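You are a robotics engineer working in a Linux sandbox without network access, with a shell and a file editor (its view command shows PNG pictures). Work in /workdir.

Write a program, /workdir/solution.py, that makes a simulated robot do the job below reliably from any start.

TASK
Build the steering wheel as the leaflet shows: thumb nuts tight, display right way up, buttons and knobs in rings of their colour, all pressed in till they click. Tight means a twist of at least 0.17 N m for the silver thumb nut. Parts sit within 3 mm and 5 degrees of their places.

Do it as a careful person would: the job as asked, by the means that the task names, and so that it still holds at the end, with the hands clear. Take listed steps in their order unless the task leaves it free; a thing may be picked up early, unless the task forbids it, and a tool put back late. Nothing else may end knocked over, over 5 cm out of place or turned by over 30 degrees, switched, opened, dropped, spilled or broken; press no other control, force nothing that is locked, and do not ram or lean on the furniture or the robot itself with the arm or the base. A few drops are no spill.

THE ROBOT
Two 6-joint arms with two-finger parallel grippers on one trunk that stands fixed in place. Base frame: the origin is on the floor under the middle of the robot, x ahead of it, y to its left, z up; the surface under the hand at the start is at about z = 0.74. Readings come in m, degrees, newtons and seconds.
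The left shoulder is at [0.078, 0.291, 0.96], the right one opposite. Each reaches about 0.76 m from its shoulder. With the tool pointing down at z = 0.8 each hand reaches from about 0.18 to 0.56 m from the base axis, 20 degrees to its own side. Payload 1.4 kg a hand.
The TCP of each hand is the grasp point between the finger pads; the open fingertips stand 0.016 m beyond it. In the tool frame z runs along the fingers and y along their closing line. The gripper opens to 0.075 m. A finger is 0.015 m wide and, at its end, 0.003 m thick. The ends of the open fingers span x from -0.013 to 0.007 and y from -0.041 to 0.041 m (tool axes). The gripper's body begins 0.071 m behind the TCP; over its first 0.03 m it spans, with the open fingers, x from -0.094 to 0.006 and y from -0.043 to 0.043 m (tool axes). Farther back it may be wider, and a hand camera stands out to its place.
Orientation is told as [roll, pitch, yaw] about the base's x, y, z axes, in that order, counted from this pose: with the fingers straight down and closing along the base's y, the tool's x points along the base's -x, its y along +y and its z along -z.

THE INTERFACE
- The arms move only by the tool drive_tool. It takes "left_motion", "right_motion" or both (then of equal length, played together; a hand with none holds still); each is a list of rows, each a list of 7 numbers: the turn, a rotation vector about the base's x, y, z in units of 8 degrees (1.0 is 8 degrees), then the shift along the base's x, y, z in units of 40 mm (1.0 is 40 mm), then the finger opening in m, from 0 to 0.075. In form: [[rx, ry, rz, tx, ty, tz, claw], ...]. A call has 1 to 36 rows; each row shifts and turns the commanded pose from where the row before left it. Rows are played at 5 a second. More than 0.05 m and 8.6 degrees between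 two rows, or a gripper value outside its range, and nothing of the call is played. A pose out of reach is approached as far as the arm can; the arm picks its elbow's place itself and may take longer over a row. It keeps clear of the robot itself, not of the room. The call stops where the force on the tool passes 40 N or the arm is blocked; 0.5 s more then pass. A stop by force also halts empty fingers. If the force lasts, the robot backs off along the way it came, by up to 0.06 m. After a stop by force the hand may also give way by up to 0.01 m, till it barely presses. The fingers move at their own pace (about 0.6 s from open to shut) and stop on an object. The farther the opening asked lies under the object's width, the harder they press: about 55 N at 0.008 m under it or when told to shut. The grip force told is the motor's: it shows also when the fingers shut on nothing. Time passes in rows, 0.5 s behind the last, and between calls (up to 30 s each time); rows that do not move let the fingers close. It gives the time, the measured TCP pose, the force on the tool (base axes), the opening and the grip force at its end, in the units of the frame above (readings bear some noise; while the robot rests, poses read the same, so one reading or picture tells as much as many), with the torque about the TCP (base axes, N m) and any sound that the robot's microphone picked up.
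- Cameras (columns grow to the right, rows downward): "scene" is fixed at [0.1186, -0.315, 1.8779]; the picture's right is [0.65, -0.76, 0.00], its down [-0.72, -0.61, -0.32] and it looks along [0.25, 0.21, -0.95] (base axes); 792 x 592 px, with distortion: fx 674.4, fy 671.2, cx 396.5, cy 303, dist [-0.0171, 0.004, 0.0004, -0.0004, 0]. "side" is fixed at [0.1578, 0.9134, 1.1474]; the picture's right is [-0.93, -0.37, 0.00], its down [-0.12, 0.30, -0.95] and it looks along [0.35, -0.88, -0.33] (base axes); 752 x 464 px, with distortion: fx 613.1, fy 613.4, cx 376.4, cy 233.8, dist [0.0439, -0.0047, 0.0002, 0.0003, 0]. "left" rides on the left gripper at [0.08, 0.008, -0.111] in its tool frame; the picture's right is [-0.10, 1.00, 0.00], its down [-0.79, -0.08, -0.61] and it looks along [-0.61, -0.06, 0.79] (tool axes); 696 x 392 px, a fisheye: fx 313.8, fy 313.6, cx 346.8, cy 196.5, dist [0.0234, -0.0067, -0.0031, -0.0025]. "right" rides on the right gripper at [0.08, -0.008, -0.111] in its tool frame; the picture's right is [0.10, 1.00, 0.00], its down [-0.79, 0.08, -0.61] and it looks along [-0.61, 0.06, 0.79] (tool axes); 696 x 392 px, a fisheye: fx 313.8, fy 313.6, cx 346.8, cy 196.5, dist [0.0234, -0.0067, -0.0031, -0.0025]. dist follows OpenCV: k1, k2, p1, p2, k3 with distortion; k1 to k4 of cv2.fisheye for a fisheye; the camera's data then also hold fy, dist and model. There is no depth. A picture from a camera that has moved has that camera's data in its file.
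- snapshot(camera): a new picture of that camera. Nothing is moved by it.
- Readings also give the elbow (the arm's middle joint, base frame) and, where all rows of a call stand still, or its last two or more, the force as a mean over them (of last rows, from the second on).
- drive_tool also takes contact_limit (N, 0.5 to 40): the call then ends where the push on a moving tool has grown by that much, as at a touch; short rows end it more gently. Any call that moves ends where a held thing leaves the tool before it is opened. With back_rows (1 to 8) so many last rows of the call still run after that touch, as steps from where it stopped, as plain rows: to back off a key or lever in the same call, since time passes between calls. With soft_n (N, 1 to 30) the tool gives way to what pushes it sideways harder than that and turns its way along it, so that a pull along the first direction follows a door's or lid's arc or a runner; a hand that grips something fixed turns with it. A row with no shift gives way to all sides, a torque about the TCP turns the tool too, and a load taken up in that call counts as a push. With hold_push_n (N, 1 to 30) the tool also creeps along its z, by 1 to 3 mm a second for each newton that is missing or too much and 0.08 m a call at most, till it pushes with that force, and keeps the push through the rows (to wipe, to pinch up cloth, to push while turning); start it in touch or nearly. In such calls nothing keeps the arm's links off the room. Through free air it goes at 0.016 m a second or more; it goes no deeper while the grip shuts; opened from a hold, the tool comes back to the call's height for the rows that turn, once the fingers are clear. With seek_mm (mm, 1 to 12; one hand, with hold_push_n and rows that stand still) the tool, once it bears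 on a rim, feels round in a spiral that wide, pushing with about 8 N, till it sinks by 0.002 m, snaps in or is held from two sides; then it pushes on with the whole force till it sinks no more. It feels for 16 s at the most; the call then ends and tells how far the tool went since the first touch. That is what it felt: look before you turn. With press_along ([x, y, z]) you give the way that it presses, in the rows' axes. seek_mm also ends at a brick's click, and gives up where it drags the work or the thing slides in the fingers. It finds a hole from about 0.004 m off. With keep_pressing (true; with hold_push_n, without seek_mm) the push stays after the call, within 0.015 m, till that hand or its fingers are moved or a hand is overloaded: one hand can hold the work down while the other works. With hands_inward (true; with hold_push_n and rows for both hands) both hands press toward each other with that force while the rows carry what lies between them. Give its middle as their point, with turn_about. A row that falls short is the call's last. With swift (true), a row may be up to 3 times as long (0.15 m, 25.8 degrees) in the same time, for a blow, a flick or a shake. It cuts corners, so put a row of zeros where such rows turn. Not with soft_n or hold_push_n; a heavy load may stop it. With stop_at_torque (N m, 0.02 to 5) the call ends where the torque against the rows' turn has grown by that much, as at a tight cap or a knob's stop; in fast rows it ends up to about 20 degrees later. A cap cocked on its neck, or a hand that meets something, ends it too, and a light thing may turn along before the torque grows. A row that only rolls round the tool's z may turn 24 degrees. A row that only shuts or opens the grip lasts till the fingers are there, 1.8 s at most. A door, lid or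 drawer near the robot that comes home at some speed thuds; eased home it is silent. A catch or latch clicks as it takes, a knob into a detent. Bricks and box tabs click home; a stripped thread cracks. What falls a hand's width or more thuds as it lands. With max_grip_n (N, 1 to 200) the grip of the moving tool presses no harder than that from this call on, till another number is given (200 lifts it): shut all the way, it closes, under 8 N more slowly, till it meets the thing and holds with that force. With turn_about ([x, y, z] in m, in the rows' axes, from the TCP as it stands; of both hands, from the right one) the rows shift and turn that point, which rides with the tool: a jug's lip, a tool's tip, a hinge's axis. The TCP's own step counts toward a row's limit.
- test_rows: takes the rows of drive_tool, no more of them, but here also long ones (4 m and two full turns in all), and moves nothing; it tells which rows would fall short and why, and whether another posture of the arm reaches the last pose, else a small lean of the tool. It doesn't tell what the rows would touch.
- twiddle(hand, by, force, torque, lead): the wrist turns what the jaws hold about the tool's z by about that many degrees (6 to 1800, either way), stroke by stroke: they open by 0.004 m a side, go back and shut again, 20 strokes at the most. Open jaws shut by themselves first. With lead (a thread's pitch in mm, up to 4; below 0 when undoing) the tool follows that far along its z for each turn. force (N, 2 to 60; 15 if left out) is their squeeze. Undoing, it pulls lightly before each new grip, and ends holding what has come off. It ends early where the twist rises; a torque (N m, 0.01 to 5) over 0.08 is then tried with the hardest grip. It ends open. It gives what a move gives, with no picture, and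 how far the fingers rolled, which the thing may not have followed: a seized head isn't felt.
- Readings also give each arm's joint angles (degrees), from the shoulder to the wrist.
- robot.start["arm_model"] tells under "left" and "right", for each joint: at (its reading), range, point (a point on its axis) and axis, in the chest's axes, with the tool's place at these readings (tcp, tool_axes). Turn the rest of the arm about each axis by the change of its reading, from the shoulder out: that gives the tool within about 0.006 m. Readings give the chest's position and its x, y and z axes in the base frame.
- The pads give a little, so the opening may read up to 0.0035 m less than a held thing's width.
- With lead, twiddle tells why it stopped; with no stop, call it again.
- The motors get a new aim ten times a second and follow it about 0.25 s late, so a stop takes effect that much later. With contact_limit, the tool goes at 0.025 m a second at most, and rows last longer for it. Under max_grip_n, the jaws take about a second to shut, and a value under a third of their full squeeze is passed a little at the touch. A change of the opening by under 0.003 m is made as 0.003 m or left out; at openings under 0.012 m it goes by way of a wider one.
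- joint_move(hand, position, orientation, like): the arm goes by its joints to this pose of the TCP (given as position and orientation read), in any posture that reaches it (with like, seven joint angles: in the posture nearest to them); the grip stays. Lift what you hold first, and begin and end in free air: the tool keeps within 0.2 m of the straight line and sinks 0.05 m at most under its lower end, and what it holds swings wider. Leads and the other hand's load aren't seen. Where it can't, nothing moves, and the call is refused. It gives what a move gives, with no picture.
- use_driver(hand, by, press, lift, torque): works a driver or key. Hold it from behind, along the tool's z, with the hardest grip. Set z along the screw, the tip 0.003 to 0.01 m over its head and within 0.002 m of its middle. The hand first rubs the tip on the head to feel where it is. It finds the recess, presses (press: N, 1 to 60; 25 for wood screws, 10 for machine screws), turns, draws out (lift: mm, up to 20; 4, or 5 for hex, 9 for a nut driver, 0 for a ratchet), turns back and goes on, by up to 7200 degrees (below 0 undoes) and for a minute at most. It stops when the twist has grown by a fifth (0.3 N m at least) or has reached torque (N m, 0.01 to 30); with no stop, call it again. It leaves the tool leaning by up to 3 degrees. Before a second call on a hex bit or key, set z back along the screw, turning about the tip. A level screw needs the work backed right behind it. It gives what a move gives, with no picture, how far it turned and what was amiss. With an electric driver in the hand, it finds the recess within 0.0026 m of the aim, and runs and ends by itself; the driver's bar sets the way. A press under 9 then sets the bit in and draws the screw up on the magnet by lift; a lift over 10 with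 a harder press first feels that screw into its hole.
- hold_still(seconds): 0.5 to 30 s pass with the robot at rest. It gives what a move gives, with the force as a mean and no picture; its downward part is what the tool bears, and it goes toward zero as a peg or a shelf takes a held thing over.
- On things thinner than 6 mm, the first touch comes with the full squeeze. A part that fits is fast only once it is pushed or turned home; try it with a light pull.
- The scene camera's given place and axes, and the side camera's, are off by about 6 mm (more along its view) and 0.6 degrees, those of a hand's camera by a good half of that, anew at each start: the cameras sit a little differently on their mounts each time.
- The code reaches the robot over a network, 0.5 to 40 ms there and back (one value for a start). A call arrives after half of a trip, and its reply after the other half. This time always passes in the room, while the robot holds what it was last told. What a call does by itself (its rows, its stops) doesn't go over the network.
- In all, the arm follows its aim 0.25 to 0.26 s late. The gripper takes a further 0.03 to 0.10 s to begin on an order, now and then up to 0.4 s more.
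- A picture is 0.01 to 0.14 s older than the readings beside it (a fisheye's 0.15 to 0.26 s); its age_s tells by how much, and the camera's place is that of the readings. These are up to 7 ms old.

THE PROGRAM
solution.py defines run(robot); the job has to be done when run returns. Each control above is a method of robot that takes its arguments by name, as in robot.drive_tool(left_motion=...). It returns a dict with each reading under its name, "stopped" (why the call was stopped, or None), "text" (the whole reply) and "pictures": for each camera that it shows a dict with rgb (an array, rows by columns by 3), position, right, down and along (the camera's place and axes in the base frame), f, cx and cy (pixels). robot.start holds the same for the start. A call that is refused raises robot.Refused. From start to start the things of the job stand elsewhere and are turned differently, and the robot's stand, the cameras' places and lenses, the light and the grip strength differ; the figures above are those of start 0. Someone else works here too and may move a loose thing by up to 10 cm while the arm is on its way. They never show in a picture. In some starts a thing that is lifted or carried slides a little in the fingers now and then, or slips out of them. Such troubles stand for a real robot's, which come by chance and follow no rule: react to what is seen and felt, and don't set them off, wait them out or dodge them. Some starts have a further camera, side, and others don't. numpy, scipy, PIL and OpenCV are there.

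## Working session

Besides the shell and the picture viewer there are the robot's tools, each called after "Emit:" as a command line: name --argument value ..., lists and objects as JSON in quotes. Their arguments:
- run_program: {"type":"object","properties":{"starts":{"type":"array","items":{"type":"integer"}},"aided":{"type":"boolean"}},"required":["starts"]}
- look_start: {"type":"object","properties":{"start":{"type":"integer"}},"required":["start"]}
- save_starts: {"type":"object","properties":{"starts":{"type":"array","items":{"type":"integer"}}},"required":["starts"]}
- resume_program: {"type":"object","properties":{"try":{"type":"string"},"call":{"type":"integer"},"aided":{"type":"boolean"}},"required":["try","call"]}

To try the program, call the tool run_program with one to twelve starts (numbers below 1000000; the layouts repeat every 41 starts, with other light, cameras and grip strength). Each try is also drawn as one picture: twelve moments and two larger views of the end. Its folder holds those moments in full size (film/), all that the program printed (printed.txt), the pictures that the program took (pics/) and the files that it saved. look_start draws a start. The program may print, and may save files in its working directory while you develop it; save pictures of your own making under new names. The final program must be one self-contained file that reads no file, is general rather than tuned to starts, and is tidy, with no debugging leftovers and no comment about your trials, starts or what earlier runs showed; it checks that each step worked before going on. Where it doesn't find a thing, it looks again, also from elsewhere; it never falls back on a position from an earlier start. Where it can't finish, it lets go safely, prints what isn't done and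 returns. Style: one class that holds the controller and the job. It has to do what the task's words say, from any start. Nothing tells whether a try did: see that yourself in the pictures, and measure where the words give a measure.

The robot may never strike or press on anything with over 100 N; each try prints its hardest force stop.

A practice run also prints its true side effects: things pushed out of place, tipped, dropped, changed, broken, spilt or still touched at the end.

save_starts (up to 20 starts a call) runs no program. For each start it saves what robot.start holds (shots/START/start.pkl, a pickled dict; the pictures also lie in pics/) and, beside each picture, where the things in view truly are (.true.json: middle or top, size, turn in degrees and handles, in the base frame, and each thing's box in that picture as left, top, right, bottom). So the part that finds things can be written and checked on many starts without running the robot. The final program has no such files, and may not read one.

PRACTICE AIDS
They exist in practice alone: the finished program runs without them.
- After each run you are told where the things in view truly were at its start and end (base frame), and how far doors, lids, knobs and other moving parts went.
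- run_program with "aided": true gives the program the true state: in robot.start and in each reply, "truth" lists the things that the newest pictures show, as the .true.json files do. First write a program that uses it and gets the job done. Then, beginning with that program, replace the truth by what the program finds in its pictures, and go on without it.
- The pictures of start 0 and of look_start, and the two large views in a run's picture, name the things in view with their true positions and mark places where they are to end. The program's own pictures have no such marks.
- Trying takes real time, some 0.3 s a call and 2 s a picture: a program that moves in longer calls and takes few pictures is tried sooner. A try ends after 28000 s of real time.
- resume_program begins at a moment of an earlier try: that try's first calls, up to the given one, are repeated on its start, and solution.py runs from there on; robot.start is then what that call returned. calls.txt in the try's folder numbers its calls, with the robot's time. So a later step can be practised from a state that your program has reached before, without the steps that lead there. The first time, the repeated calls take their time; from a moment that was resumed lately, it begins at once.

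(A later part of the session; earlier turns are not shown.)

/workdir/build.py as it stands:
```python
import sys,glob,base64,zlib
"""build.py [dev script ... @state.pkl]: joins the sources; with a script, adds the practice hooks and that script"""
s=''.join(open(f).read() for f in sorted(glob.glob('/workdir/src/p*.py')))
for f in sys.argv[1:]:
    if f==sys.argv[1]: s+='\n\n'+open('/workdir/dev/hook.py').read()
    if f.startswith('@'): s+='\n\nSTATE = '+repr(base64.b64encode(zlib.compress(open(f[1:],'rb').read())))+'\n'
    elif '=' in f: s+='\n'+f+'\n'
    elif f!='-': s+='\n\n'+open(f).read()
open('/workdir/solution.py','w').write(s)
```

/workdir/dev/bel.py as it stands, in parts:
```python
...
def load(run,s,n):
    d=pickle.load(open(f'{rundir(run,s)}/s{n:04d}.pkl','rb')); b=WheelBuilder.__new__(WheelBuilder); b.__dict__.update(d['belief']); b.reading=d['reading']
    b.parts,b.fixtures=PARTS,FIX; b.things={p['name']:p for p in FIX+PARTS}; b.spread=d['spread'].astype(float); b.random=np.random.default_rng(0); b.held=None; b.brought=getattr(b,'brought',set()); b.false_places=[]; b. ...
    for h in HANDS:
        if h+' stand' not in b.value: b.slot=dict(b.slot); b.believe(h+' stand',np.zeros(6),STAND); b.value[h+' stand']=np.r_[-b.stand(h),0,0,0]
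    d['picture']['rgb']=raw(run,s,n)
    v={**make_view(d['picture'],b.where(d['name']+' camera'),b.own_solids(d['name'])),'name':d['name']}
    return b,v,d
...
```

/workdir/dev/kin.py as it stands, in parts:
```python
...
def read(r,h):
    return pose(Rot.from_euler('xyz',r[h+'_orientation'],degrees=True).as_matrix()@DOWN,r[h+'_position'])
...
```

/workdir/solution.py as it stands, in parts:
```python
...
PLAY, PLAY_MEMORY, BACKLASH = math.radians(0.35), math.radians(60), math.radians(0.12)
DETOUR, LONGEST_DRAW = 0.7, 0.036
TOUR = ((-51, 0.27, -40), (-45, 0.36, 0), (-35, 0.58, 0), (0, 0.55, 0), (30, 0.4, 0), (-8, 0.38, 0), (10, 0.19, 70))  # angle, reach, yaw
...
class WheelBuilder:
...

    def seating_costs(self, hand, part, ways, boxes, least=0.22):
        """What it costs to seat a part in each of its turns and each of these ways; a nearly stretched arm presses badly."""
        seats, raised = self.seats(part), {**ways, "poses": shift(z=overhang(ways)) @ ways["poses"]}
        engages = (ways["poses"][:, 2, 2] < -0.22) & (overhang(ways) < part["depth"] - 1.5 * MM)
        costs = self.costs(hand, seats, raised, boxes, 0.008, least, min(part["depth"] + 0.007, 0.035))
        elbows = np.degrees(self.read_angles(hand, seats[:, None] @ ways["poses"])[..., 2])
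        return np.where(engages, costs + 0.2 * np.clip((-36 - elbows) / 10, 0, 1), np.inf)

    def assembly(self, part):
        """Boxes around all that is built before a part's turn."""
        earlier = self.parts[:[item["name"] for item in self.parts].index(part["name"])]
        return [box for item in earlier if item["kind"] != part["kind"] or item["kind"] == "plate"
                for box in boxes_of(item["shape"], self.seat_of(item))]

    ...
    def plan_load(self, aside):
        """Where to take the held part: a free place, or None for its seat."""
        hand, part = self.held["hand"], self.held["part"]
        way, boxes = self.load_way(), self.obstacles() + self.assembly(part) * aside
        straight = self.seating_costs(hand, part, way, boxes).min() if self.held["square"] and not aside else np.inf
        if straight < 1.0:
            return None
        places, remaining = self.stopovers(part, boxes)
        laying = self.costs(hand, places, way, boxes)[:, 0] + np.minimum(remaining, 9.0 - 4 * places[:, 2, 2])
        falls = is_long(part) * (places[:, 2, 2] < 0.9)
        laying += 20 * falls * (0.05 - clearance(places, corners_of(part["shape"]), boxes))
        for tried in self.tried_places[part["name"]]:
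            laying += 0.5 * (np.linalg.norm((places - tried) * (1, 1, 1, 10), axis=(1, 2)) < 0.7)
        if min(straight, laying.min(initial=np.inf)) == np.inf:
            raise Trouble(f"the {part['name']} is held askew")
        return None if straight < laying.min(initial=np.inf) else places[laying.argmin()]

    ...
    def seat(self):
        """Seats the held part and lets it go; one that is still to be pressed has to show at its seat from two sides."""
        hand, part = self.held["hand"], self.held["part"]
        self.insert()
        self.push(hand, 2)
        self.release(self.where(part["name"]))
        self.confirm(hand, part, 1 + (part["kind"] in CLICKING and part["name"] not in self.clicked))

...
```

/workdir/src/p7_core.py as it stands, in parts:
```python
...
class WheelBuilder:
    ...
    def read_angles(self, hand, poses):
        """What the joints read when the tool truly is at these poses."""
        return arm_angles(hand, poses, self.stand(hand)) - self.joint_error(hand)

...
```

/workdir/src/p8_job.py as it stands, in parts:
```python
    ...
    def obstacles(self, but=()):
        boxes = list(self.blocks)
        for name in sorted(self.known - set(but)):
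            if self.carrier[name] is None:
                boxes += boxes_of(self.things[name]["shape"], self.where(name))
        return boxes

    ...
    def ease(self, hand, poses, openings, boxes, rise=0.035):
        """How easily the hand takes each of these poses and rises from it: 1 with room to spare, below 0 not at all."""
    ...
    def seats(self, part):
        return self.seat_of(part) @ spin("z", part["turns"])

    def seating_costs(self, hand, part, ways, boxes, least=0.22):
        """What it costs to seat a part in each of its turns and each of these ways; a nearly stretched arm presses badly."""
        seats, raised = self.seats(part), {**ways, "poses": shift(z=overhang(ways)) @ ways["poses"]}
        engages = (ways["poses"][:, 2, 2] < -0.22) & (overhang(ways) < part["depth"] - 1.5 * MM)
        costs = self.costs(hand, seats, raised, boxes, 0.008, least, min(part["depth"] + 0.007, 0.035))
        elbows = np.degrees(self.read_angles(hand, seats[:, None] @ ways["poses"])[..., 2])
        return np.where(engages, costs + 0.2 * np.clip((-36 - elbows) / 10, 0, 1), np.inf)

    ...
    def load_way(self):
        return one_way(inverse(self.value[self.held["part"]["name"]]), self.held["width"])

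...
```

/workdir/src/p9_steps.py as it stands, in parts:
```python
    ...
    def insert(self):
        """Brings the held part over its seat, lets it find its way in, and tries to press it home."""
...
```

```bash
cd /workdir; dev/L 043 321 55 140 190 | cut -c1-190
```

```text
[55] d l n23 t144 [277 250 914 43 10 0] e125 F [0.9 -0.6 0.8] tz 0.01 w74.9 g0 
[56] spot l paddle bar 0.93 p0.96 e0.94 r0 [324 296 762 -77 0] | true [325 294 764] y-78 t0 bel-true [-1.9 2. -0.1] y-77 t0
[57] d l n16 t149 [281 345 913 -45 10 0] e125 F [-1. -0.8 -0.9] tz 0.05 w74.9 g0 
[58] see l paddle bar ok 0.88 n202 [-0. 0.7 -2.7 0.6 0.3 -0.8] sd [4.8 3.5 2.8 0.5 0.7 0.7] | true [325 294 764] y-78 t0 bel-true [-0.7 1.1 -0.1] y-78 t0
[58] plan -> left cost 0.28 tool [330 386 773 12 12 0] rel pitch 12 w20.0 seat
[59] d l n1 t150 [281 344 915 -45 11 0] e125 F [0. -0.3 0.] tz 0.02 w33.5 g0 
[60] d l n12 t153 [328 384 818 11 12 -1] e127 F [-0.8 -0.9 0.3] tz -0.03 w33.5 g0 
[61] see l paddle bar ok 0.87 n318 [-0.2 1.5 -1.8 0.3 0.2 0.5] sd [3.8 2.7 2. 0.4 0.7 0.6] | true [325 294 764] y-78 t0 bel-true [-0.6 1. -0.1] y-77 t0
[62] d l n7 t156 [330 385 797 12 12 0] e129 {'contact_limit': 15} F [-0.5 -1. 0.5] tz -0.06 w33.5 g0 
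[63] see l paddle bar ok 0.84/0.84 n352 [-1.3 -0.1 -0.4 0. 0.2 -0.1] sd [2. 1.3 1.1 0.3 0.4 0.3] | true [325 294 764] y-78 t0 bel-true [-0.7 1. -0.1] y-77 t0
[64] d l n6 t158 [331 385 784 13 12 0] e130 {'contact_limit': 15} F [-0.4 0.2 1.1] tz -0.02 w33.5 g0 
[65] d l n6 t160 [330 386 774 13 12 0] e130 {'contact_limit': 15} F [0.4 0.2 1.2] tz 0.03 w33.5 g0 
[66] d l n1 t161 [330 386 774 13 12 0] e130 F [-1.3 -0.9 1.8] tz -0.01 w19.1 g56 
[67] d l n6 t163 [332 388 806 13 12 0] e127 F [0.9 0.7 -2.1] tz 0.02 w19.1 g56 
[68] see l paddle bar ok 0.81/0.82 n372 [-0.7 -0.5 0.3 -0.3 0.1 -0.6] sd [1.5 1. 1.5 1.6 2.9 1.5] | true [327 296 796] y-77 t0 bel-true [-1. 0.3 0.1] y-77 t0
[68] plan_load -> sqTrue w19.1 seat
[69] d l n14 t167 [510 94 877 0 12 0] e39 F [-3.9 1.4 -1.1] tz -0.01 w19.1 g56 
[71] see l paddle bar ok 0.80/0.80 n372 [0.1 -0. -0.1 0.1 -0.1 0.1] sd [0.3 0.3 0.3 0.2 0.5 0.2] | true [483 8 865] y-90 t1 bel-true [1.1 -1. -0.5] y-90 t0
[71] see l jig ok 0.79/0.80 n143 [0.4 -2.6 2.5 0. -0.3 -0.3] sd [4.4 4.1 4. 0.5 0.6 0.6] 
[71] look_at_work -> (([-1.4, 3.7, 80.]), 'tilt 0.5')
[72] d l n6 t172 [510 96 856 1 11 1] e41 {'contact_limit': 15} F [-1.2 0.1 0.1] tz 0.0 w19.1 g56 
[74] see l paddle bar ok 0.78/0.79 n372 [0. -0. -0. 0. -0. 0.] sd [0.3 0.2 0.3 0.2 0.4 0.2] | true [484 7 848] y-90 t1 bel-true [0.8 0.7 -2.3] y-90 t1
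[74] see l jig ok 0.80/0.80 n134 [-0.7 0.1 0.6 0.1 0.2 -0.1] sd [1.6 1.2 1.7 0.2 0.3 0.2] 
[74] look_at_work -> (([-0.8, 2.4, 63.]), 'tilt 0.9')
[75] d l n6 t177 [510 95 842 1 11 1] e45 {'contact_limit': 15} F [-2.4 1.7 -1.3] tz 0.0 w19.1 g56 
[77] see l paddle bar ok 0.79/0.80 n372 [0.1 -0. -0.1 0.1 0. 0.1] sd [0.3 0.2 0.3 0.2 0.4 0.2] | true [484 7 834] y-90 t1 bel-true [0.7 -0.4 -2.6] y-90 t1
[77] see l jig ok 0.80/0.81 n120 [-0.8 -0.9 1. -0.1 0.1 -0.1] sd [1.8 1.4 1.9 0.2 0.3 0.2] 
[77] look_at_work -> (([-0.8, 2.1, 48.3]), 'tilt 0.7')
[78] d l n6 t182 [512 94 838 1 12 1] e45 {'contact_limit': 15} F [-1.3 -0.1 -0.8] tz 0.0 w19.1 g55 
[79] d l n3 t183 [512 93 837 1 12 0] e45 {'contact_limit': 15} F [-2.8 1.3 -0.8] tz -0.01 w19.1 g56 
[80] d l n19 t187 [511 92 828 0 12 0] e48 {'hold_push_n': 3} F [0.7 0.3 2.1] tz -0.01 w19.1 g56 
[81] d l n6 t189 [511 91 828 0 12 0] e48 {'hold_push_n': 3} F [1.2 0.2 2.9] tz 0.01 w19.1 g56 
[83] see l paddle bar ok WIDE 0.09/0.79 n375 [0.7 -0.3 3.1 -1.5 1.6 0.4] sd [4. 0.7 4. 2.1 9. 3.] | true [485 2 826] y-90 t2 bel-true [1.1 0.8 -3.6] y-90 t3
[83] see l jig ok 0.70/0.72 n122 [0.1 0.2 -3.1 -0.3 0. -0.1] sd [4.2 3.7 4.1 0.5 0.7 0.5] 
[83] look_at_work -> (([-0.4, -2.8, 43.2]), 'tilt 2.5')
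[83] height_over_seat -> 40.2
[84] d l n2 t199 [509 90 808 0 11 -9] e59 {'hold_push_n': 8, 'seek_mm': 5} F [1.4 0.8 5.7] tz 0.0 w19.1 g56 row 2: it sank and bears again, or is held from two sides {'went since the first t
[85] see l paddle bar NO 0.09/0.40 n340 [0.2 0.1 -0. -0.1 0.1 0.2] sd [0.3 0.2 0.3 0.2 0.4 0.2] | true [487 5 838] y-87 t24 bel-true [-4.4 -4.3 -24.8] y-91 t9
[85] see l jig ok 0.71/0.73 n146 [-1.5 0.2 1.5 0.2 0.4 0.] sd [4.8 4.2 4.7 0.5 0.8 0.6] 
[85] look_at_work -> (([-2.5, -4.7, 29.7]), 'tilt 9.5')
[85] height_over_seat -> 30.5
[86] d l n6 t202 [509 89 808 0 11 -9] e59 {'hold_push_n': 2} F [0. 0.6 2.] tz -0.02 w19.1 g56 
[87] d l n12 t205 [509 90 856 0 11 -9] e52 F [0.1 -0.2 -1.] tz -0.01 w19.1 g56 
[89] see l paddle bar NO 0.09/0.13 n372 [0.1 0. 0. -0.2 0.2 0.2] sd [0.3 0.2 0.3 0.2 0.4 0.2] | true [486 6 884] y-87 t24 bel-true [-4.1 -4.8 -23.2] y-91 t9
[89] see l jig ok 0.78/0.79 n148 [0.3 -0.8 2.3 0. -0.1 -0.1] sd [3.7 3.2 3.5 0.4 0.6 0.5] 
[89] look_at_work -> (([-4.3, -3.4, 76.4]), 'tilt 9.1')
[90] d l n11 t210 [513 93 858 0 12 0] e42 {'contact_limit': 15} F [-3.3 1.4 -1.1] tz -0.03 w19.1 g56 
[92] see l paddle bar NO 0.09/0.13 n373 [0.1 0.1 -0.1 -0.1 0.1 0.3] sd [0.3 0.2 0.4 0.3 0.6 0.3] | true [489 5 876] y-88 t16 bel-true [-2.9 -0.6 -27.1] y-91 t0
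[92] see l jig ok 0.79/0.80 n141 [-0.1 0.3 -1.1 0.1 0.1 -0.1] sd [2.7 2.5 2.6 0.3 0.4 0.4] 
[92] look_at_work -> (([-0.2, -0.6, 67.8]), 'tilt 0.5')
[93] d l n6 t215 [511 93 844 0 11 1] e43 {'contact_limit': 15} F [-3. 1.2 -1.5] tz 0.01 w19.1 g56 
[95] see l paddle bar NO 0.06/0.11 n373 [-0. -0.6 0.1 0. 0.5 0.8] sd [0.4 0.2 0.4 0.4 0.7 0.4] | true [489 6 859] y-88 t16 bel-true [-4.1 -1.1 -25.1] y-90 t1
[95] see l jig ok 0.79/0.79 n123 [-0.7 -0.2 0.4 0. 0.1 -0.1] sd [1.5 1.2 1.6 0.2 0.3 0.2] 
[95] look_at_work -> (([-1.1, 0.2, 51.4]), 'tilt 0.4')
[96] d l n6 t220 [507 96 834 0 11 1] e46 {'contact_limit': 15} F [2. -1.3 -1.2] tz 0.01 w19.1 g56 
[97] d l n5 t222 [509 93 837 1 11 0] e46 {'contact_limit': 15} F [-0.5 0.2 -1.5] tz -0.01 w19.1 g56 
[98] d l n19 t226 [511 93 817 1 12 0] e49 {'hold_push_n': 3} F [0.5 -0.1 -0.6] tz 0.0 w19.1 g56 
[99] d l n6 t228 [511 93 810 1 12 0] e51 {'hold_push_n': 3} F [-0.3 0. -0.4] tz 0.0 w19.1 g56 
[100] d l n6 t230 [510 92 803 0 12 0] e52 {'hold_push_n': 3} F [-0.1 0.6 1.2] tz -0.14 w19.1 g56 
[101] d l n6 t231 [510 92 802 0 12 0] e52 {'hold_push_n': 3} F [-1.6 1.8 2.6] tz -0.15 w19.1 g56 
[103] see l paddle bar NO 0.09/0.13 n329 [0.3 0.2 -0.1 0. 0.3 0.4] sd [0.4 0.3 0.5 0.4 0.8 0.4] | true [488 5 820] y-87 t17 bel-true [-4.4 -1.2 -27.] y-90 t0
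[103] see l jig ok 0.80/0.45 n114 [-0.7 -0.4 -3.8 -0.3 0.1 0.2] sd [4.6 4. 4.7 0.5 0.8 0.6] 
[103] look_at_work -> (([-2.4, -0.7, 14.5]), 'tilt 0.2')
[103] height_over_seat -> 12.8
[104] d l n6 t236 [510 92 802 0 12 0] e52 {'hold_push_n': 2} F [-2.7 2.3 2.] tz -0.15 w19.1 g56 
[104] release 
[105] d l n1 t238 [510 93 803 0 12 0] e52 F [-0.3 0.2 0.1] tz 0.0 w30.0 g0 
[106] d l n6 t240 [511 93 838 1 12 0] e46 F [0.4 -0.2 -1.] tz 0.0 w30.0 g0 
[108] see l jig ok 0.52/0.44 n111 [1. -0.1 -1.7 -0.2 -0. 0.2] sd [3.6 2.7 3.6 0.4 0.6 0.4] 
[108] seen_at_seat -> (None, '| true [488 7 817] y-88 t23 bel-true [-1.6 -2.1 -34.8] y-90 t0')
[109] d l n8 t244 [411 -6 901 10 20 0] e64 F [1.4 -0.3 0.] tz -0.03 w74.9 g0 
[111] see l jig ok 0.91 n269 [1.7 -2.1 0.4 -0.4 -0.3 0.3] sd [3.5 3.9 3.5 0.5 0.5 0.5] 
[111] seen_at_seat -> (None, '| true [488 7 817] y-88 t23 bel-true [-1.5 -2.1 -34.8] y-90 t0')
[112] d l n16 t249 [477 77 903 -79 20 0] e61 F [-2.3 0.7 -0.8] tz 0.03 w74.9 g0 
[114] see l jig ok 0.63/0.63 n172 [0.8 0.2 -0.6 -0.2 -0.1 -0.3] sd [4.4 4. 4. 0.5 0.6 0.5] 
[114] seen_at_seat -> (None, '| true [488 7 817] y-88 t23 bel-true [-1.5 -2. -34.8] y-90 t0')
[114] TROUBLE in confirm the paddle bar does not sit at its seat
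[114] recover 
[115] d l n6 t252 [479 75 945 -78 21 0] e50 F [-3.4 0.4 -0.2] tz 0.02 w74.9 g0 
[115] ==== paddle bar t252
[115] plan -> left cost 0.28 tool [463 92 792 0 8 0] rel pitch 8 w20.0 seat
[116] d l n16 t256 [396 -9 915 10 19 0] e65 F [0.1 0.6 -1.4] tz -0.05 w74.9 g0 
[117] see l rack NO 0.00 n0 [0. 0. 0. 0. 0. 0.] sd [4.1 4.1 2.8 0.6 0.6 0.6] 
[117] see l jig ok 0.89 n297 [0.7 -2.8 -0.2 -0.4 -0.2 0.4] sd [4. 4.5 4.1 0.6 0.6 0.5] 
[118] d l n16 t261 [474 92 920 -79 20 0] e61 F [-2.6 0.9 -0.2] tz 0.04 w74.9 g0 
[119] see l rack ok 1.00 n180 [0.2 2.4 -0.8 -0.2 -0. -0.6] sd [4.6 3.5 2.9 0.5 0.7 0.6] 
[119] see l jig NO 0.57/0.57 n226 [-0.1 -0.2 0.2 -0.1 -0.1 -0.2] sd [0.9 1.2 1.8 0.2 0.3 0.3] 
[120] d l n10 t265 [413 58 916 -35 20 -1] e82 F [2.6 -0.8 -0.1] tz 0.0 w74.9 g0 
[121] see l rack ok 0.87 n101 [0.7 -4.6 -0.6 -0.4 0.2 0.5] sd [4.1 3.4 2.7 0.5 0.6 0.5] 
[121] see l jig ok 0.73/0.73 n260 [0.6 0.3 1.3 0.1 -0.2 0.1] sd [0.8 1.6 1.8 0.2 0.3 0.3] 
[122] d l n12 t269 [387 -42 903 25 30 -1] e62 F [-1.7 2.5 -1.] tz -0.03 w74.9 g0 
[123] see l rack NO -0.00/-0.00 n13 [-1.7 -0.1 -0.8 0. 0.2 -0.] sd [3.6 4. 2.7 0.6 0.6 0.5] 
[123] see l jig ok 0.95 n284 [-0.2 -0.4 -0.5 -0.2 0.1 0.1] sd [3.6 4.5 3.9 0.6 0.5 0.5] 
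[123] TROUBLE in inspect the paddle bar is not where it was
[123] recover 
[124] d l n6 t272 [387 -43 941 25 30 -1] e53 F [-1.4 1.8 -0.6] tz 0.02 w74.9 g0 
[124] ==== paddle bar t272
[124] search ['paddle bar']
[125] d l n24 t278 [169 558 972 70 8 0] e100 F [1.5 0.8 1.4] tz 0.02 w74.9 g0 
[126] spot s paddle bar 0.71 p0.85 e0.68 r-2 [488 5 819 -88 23] | true [488 7 817] y-88 t23 bel-true [0.1 -1.2 4.2] y-88 t23
[126] search -> ['missing']
[126] plan -> left cost 0.28 tool [464 93 807 2 -1 -19] rel pitch 12 w20.0 seat
[127] d l n22 t284 [401 17 958 -5 20 0] e66 F [-2.2 2.4 -1.] tz -0.04 w74.9 g0 
[128] see l jig ok 0.86 n230 [0.8 -1.6 -0.8 -0.1 -0.1 -0.] sd [4.4 4.7 4.2 0.5 0.6 0.5] 
[128] spot l paddle bar 0.74 p0.82 e0.80 r-2 [489 6 815 -87 23] | true [488 7 817] y-88 t23 bel-true [1.6 -0.1 -0.1] y-87 t23
[129] d l n12 t289 [454 86 955 -63 20 0] e65 F [-0.9 -0.4 -0.5] tz 0.02 w74.9 g0 
[130] see l jig ok 0.79/0.79 n138 [0.2 -0.5 -0.8 0.1 -0.1 -0.5] sd [4.4 4. 4. 0.4 0.6 0.5] 
[130] see l paddle bar ok 0.87 n200 [0.4 0.7 -0.2 -0.2 -0.1 -0.1] sd [0.7 0.9 1.1 0.4 0.5 0.5] | true [488 7 817] y-88 t23 bel-true [1.9 0.2 -0.4] y-87 t23
[130] see l paddle bar ok 0.88 n200 [0. 0.1 -0. -0. -0. -0.] sd [0.3 0.4 0.5 0.3 0.4 0.2] | true [488 7 817] y-88 t23 bel-true [1.9 0.2 -0.4] y-87 t23
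[130] plan -> left cost 0.28 tool [465 94 803 3 -2 -19] rel pitch 12 w20.0 seat
[131] d l n1 t294 [453 86 954 -63 20 0] e65 F [0.1 0. 0.1] tz 0.02 w29.6 g0 
[132] d l n13 t297 [462 111 846 2 -2 -18] e63 F [-3.2 0.8 0.6] tz -0.01 w29.6 g0 
[133] see l paddle bar ok 0.84/0.84 n245 [-0.7 -0. 0.4 -0.3 0.1 0.4] sd [3.2 3. 3.6 0.4 0.7 0.5] | true [488 7 817] y-88 t23 bel-true [1.7 0.3 -0.4] y-87 t23
[134] d l n7 t300 [464 102 825 2 -1 -19] e65 {'contact_limit': 15} F [-1.5 0.8 0.7] tz -0.03 w29.6 g0 
[135] see l paddle bar ok 0.77/0.77 n257 [-1.9 -2.3 -0.3 0.1 -0.1 -0.4] sd [1.6 1.5 1.9 0.3 0.4 0.3] | true [488 7 817] y-88 t23 bel-true [1.6 0.3 -0.4] y-87 t23
[136] d l n6 t302 [465 97 814 3 -2 -19] e65 {'contact_limit': 15} F [-3.1 0.7 0.5] tz 0.03 w29.6 g0 
[137] d l n6 t304 [464 94 805 3 -2 -19] e65 {'contact_limit': 15} F [0.5 0.6 0.5] tz 0.0 w29.6 g0 
[138] d l n1 t305 [464 95 804 3 -2 -18] e65 F [0.6 1. 2.] tz 0.06 w19.1 g56 
[139] d l n6 t307 [463 96 832 3 -2 -18] e62 F [1.5 0.8 -1.3] tz -0.02 w19.1 g56 
[140] see l paddle bar ok 0.75/0.77 n260 [0.1 -0.6 1.1 -0.4 -0.5 0.5] sd [1.5 1.1 1.5 1.5 2.9 1.7] | true [487 7 843] y-87 t23 bel-true [1.5 0.2 1.2] y-87 t23
[140] plan_load -> sqTrue w19.1 seat
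```

```bash
cd /workdir; cat dev/bel.py; cat dev/smoke.py | head -60; ls runs/043_start309 | head -30
```

```text
from core import *
import os,functools
PARTS=make_parts(); FIX=make_fixtures()
@functools.lru_cache(None)
def picmap(d):
    a=sorted(int(os.path.basename(f)[1:5]) for f in glob.glob(d+'/s[0-9]*.pkl'))
    b=sorted((int(os.path.basename(f).split('_')[0]),f) for f in glob.glob(d+'/pics/*.png') if not os.path.basename(f).startswith('000_'))
    return dict(zip(a,[f for _,f in b[len(b)-len(a):]]))
def rundir(run,s): return glob.glob(f'/workdir/runs/*{run}_start{s}')[0]
def raw(run,s,n): return cv2.imread(picmap(rundir(run,s))[n])[:,:,::-1].copy()
def load(run,s,n):
    d=pickle.load(open(f'{rundir(run,s)}/s{n:04d}.pkl','rb')); b=WheelBuilder.__new__(WheelBuilder); b.__dict__.update(d['belief']); b.reading=d['reading']
    b.parts,b.fixtures=PARTS,FIX; b.things={p['name']:p for p in FIX+PARTS}; b.spread=d['spread'].astype(float); b.random=np.random.default_rng(0); b.held=None; b.brought=getattr(b,'brought',set()); b.false_places=[]; b.lost=getattr(b,'lost',set()); b.failed_holds={n:[] for n in b.things}; b.overturned=set(); b.misfits=set(); b.drawn={}; b.empty_places=[]; b.unseated={n:0 for n in b.things}
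    for h in HANDS:
        if h+' stand' not in b.value: b.slot=dict(b.slot); b.believe(h+' stand',np.zeros(6),STAND); b.value[h+' stand']=np.r_[-b.stand(h),0,0,0]
    d['picture']['rgb']=raw(run,s,n)
    v={**make_view(d['picture'],b.where(d['name']+' camera'),b.own_solids(d['name'])),'name':d['name']}
    return b,v,d
def rect(v,T,x0,x1,y0,y1,k=3):
    X,Y=np.meshgrid(np.arange(x0,x1,1/k),np.arange(y1,y0,-1/k))
    P=carry(T,np.stack([X,Y,0*X],-1)*MM); px=to_pixels(v['picture'],carry(inverse(v['camera']),P))
    return cv2.remap(v['picture']['rgb'],px[...,0].astype(np.float32),px[...,1].astype(np.float32),cv2.INTER_CUBIC)
def grid(im,x0,x1,y0,y1,k=3,step=20):
    im=im.copy()
    for x in range(int(np.ceil(x0/step))*step,x1,step): cv2.line(im,(int((x-x0)*k),0),(int((x-x0)*k),8),(255,255,0)); cv2.putText(im,str(x),(int((x-x0)*k)-10,20),0,.35,(255,255,0))
    for y in range(int(np.ceil(y0/step))*step,y1,step): cv2.line(im,(0,int((y1-y)*k)),(8,int((y1-y)*k)),(255,255,0)); cv2.putText(im,str(y),(10,int((y1-y)*k)+4),0,.35,(255,255,0))
    return im
def save(ims,cols=3):
    h=max(i.shape[0] for i in ims); w=max(i.shape[1] for i in ims); ims=[np.pad(i,((0,h-i.shape[0]),(0,w-i.shape[1]),(0,0))) for i in ims]; cols=min(cols,len(ims))
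    ims+=[0*ims[0]]*(-len(ims)%cols); cv2.imwrite('/workdir/v/a.png',np.vstack([np.hstack(ims[i:i+cols]) for i in range(0,len(ims),cols)])[:,:,::-1])
def crop(im,x0,y0,x1,y1,z,g=.6): return cv2.resize((255*(im[y0:y1,x0:x1]/255.)**g).astype(np.uint8),None,fx=z,fy=z,interpolation=cv2.INTER_CUBIC)
"""runs the job against a perfect stand-in robot without pictures"""
import sys,os,pickle,glob,json,time
os.makedirs('/tmp/smoke',exist_ok=True); os.chdir('/tmp/smoke')
exec(compile(''.join(open(f).read() for f in sorted(glob.glob('/workdir/src/p*.py')))+'\n'+open('/workdir/dev/hook.py').read(),'src','exec'))
PICS=False
def truth(s):
    seen={}
    for f in sorted(glob.glob(f'/workdir/shots/{s}/pics/*.true.json')):
        d=json.load(open(f))
        for t in (d if isinstance(d,list) else d['things']): seen[(t['name'],tuple(t['centre']))]=t
    return list(seen.values())
class Fake:
    class Refused(Exception): pass
    def __init__(s,st): s.start=st; s.T={h:told_tool(st,h) for h in HANDS}; s.w={h:.075 for h in HANDS}; s.t=0; s.b=None; s.n=0; s.worst=9
    def drive_tool(s,**k):
        h='left' if 'left_motion' in k else 'right'; m=3 if k.get('swift') else 1; r={'stopped':None}
        assert 1<=len(k[h+'_motion'])<=36
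        for row in k[h+'_motion']:
            row=np.array(row); assert np.linalg.norm(row[:3])*8<8.6*m and np.linalg.norm(row[3:6])*.04<.05*m and 0<=row[6]<=.075,row
            s.T[h]=nudge(s.T[h],np.r_[row[3:6]*.04,np.radians(row[:3]*8)]); s.w[h]=row[6]; s.t+=.2
            if joint_room(arm_angles(h,s.T[h]))<-1: say('BEYOND',np.degrees(arm_angles(h,s.T[h])))
        s.t+=.5
        if len(k[h+'_motion'])==3 and not np.any(np.abs(k[h+'_motion'][2][:6])>1e-9) and s.b.pressing: r['heard']='snap'
        for g in HANDS:
            r[g+'_position']=s.T[g][:3,3]; r[g+'_orientation']=Rotation.from_matrix((s.T[g]@TOOL_DOWN)[:3,:3]).as_euler('xyz',degrees=True)
            r[g+'_grip_width']=(.021 if .012<s.w[g]<.02 else s.w[g]) if s.w[g]>0 else s.want; r[g+'_gripper_force']=24; r[g+'_joint angles']=[0,0,0,90+np.degrees(arm_angles(g,s.T[g])[2]),0,0,0]; r[g+'_contact_force']=[0,0,0]; r[g+'_torque']=[0,0,.5*(0<s.w[g]<.016)]
        r['time']=s.t; s.last=r; return r
    def hold_still(s,seconds): return {k:v for k,v in s.last.items() if k!='heard'}
def world(s,yaw0=180):
    st=pickle.load(open(f'/workdir/shots/{s}/start.pkl','rb')); f=Fake(st); f.want=.02; b=WheelBuilder(f); out,b.bare=pickle.load(open(f'/workdir/dev/worlds/world{s}.pkl','rb')); L=truth(s)
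    if 'jig' not in out:
        J={0:(.487,-.043),8:(.44,-.11),12:(.49,-.05),20:(.44,-.14),21:(.44,-.04),24:(.44,.0),33:(.49,-.1),37:(.44,-.1),34:(.49,0)}[s]; out['jig']=shift(*J,TABLE)@spin('z',-90)
    for n,d in (('rack',shift(0,-.198)),('tray',shift(.31,.01)),('leaflet',shift(0,.195)@b.fixtures[3]['rests'][0])): out.setdefault(n,out['jig']@d)
    for p in b.parts:
        n=p['name']
        if n not in NAMES: continue
        t=[t for t in L if t['name']==NAMES[n][0]][int(n[-1])-1 if 'nut' in n else 0]
        if t['tilt']>30: out[n]=pose(t['centre'])@spin('z',t['yaw']+yaw0)@spin('y',t['tilt'])@shift(z=-.0005)
        else: out[n]=pose(t['centre'])@spin('z',t['yaw'])@pose(-np.array(NAMES[n][1])*MM)
    b.known=set(out)
    for n,P in out.items(): b.believe(n,P,spread_of(1,1,1,1,1,1))
    b.snap=lambda c:{'name':c}; b.observe=lambda *a,**k:True; b.measure=lambda *a,**k:{'merit':1.0}
    b.inspect=lambda h,p:b.look_at(h,b.centre(p)); b.search=lambda items:None
    b.seen_at_seat=lambda h,p:np.r_[0,0,.0065*(p['kind']=='nut' and p['name'] not in b.efforts),0,0,0]; b.height_over_seat=lambda:0.0
    pick=b.pick
    def pick2(p,w):
        f.want=(w['widths'] if 'lying' in w else p['holds']['widths'][0] if not is_round(p) or abs(w['poses'][2,1])<.6 else w['widths'])-.001; pick(p,w)
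    b.pick=pick2; f.b=b; b.pressing=False; press=b.press
    def press2(h,n,m): b.pressing=True; press(h,n,m); b.pressing=False
    b.press=press2; b.touch_down=lambda h,d: b.glide(h,shift(z=-min(d,.012))@b.tool(h))
    return b
if __name__=='__main__':
    for s in sys.argv[1:]:
        _log=open(f'log{s}.txt','w'); _state['fails']={}; t=time.time(); b=world(int(s)); b.run(); print(s,'robot time %.0f'%b.reading['time'],'calls',_state['calls'],'cpu %.0f'%(time.time()-t),flush=True)
c0003.pkl
c0040.pkl
c0078.pkl
c0103.pkl
c0139.pkl
c0175.pkl
c0207.pkl
c0240.pkl
c0321.pkl
c0411.pkl
c0499.pkl
c0522.pkl
c0554.pkl
c0576.pkl
c0607.pkl
c0629.pkl
c0662.pkl
c0684.pkl
c0717.pkl
c0739.pkl
c0773.pkl
c0787.pkl
c0845.pkl
c0882.pkl
c0915.pkl
c0937.pkl
c0975.pkl
c1015.pkl
calls.txt
film
```

```bash
cd /workdir/dev; cat > /tmp/t1.py <<'EOF'
import sys; sys.path.insert(0,'/workdir/dev')
from bel import *
for n in (71,96):
    b,v,d=load('043',309,n); p=b.things['paddle bar']; b.held={'hand':'left','part':p,'width':.0192,'square':True}
    way=b.load_way(); boxes=b.obstacles()
    T=b.seats(p)@way['poses'][0]
    print(n,[ (l,b.seating_costs('left',p,way,boxes,l).min()) for l in (.22,.1,0,-.4)], np.degrees(b.read_angles('left',T)).round(1), b.ease('left',T,.028,boxes))
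EOF
python /tmp/t1.py
```

```text
71 [(0.22, np.float64(inf)), (0.1, np.float64(1.2554948802220818)), (0, np.float64(1.2554948802220818)), (-0.4, np.float64(1.2554948802220818))] [[-23.4  67.1 -45.4  73.8  -3.6 -23.5]] [0.22129774]
96 [(0.22, np.float64(inf)), (0.1, np.float64(1.1320393392756136)), (0, np.float64(1.1320393392756136)), (-0.4, np.float64(1.1320393392756136))] [[-23.6  66.7 -44.5  73.1  -3.2 -23.4]] [0.2662953]
```

```bash
cd /workdir; cat > /tmp/e2.py <<'EOF'
import sys; sys.path.insert(0,'dev'); from ed import *
sub(P8,'''        """Where to take the held part: a free place, or None for its seat."""
        hand, part = self.held["hand"], self.held["part"]
        way, boxes = self.load_way(), self.obstacles() + self.assembly(part) * aside
        straight = self.seating_costs(hand, part, way, boxes).min() if self.held["square"] and not aside else np.inf
''','''        """Where to take the held part: a free place, or None for its seat. One that cannot be laid down makes do with less room."""
        hand, part = self.held["hand"], self.held["part"]
        way, boxes, least = self.load_way(), self.obstacles() + self.assembly(part) * aside, SEATING_EASE if part["lay"] else 0.05
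        straight = self.seating_costs(hand, part, way, boxes, least).min() if self.held["square"] and not aside else np.inf
''')
sub(P8,"def seating_costs(self, hand, part, ways, boxes, least=0.22):","def seating_costs(self, hand, part, ways, boxes, least=SEATING_EASE):")
sub(P7,"DETOUR, LONGEST_DRAW = 0.7, 0.036","DETOUR, SEATING_EASE, LONGEST_DRAW = 0.7, 0.22, 0.036")
EOF
python /tmp/e2.py; cp -r src src_044; python build.py; awk 'length>140' solution.py | wc -l; python - <<'EOF'
import importlib.util, numpy as np, glob
def load(d):
    ns={}; exec(''.join(open(f).read() for f in sorted(glob.glob(d+'/p*.py'))),ns); return ns
A,B=load('/workdir/src_043'),load('/workdir/src')
def same(a,b):
    if isinstance(a,dict): return a.keys()==b.keys() and all(same(a[k],b[k]) for k in a)
    if isinstance(a,(list,tuple)): return len(a)==len(b) and all(same(x,y) for x,y in zip(a,b))
    if isinstance(a,np.ndarray): return a.shape==b.shape and np.allclose(a,b)
    return a==b
print([p['name'] for p,q in zip(A['make_parts']()+A['make_fixtures'](),B['make_parts']()+B['make_fixtures']()) if not same(p,q)])
EOF
cd dev; time python smoke.py 12; python -m pyflakes ../solution.py 2>&1 | head
```

```text
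0
[]
The steering wheel is built.
12 robot time 1252 calls 535 cpu 68
python3.13: No module named pyflakes
real	1m8.425s
user	1m17.735s
sys	0m3.242s
```

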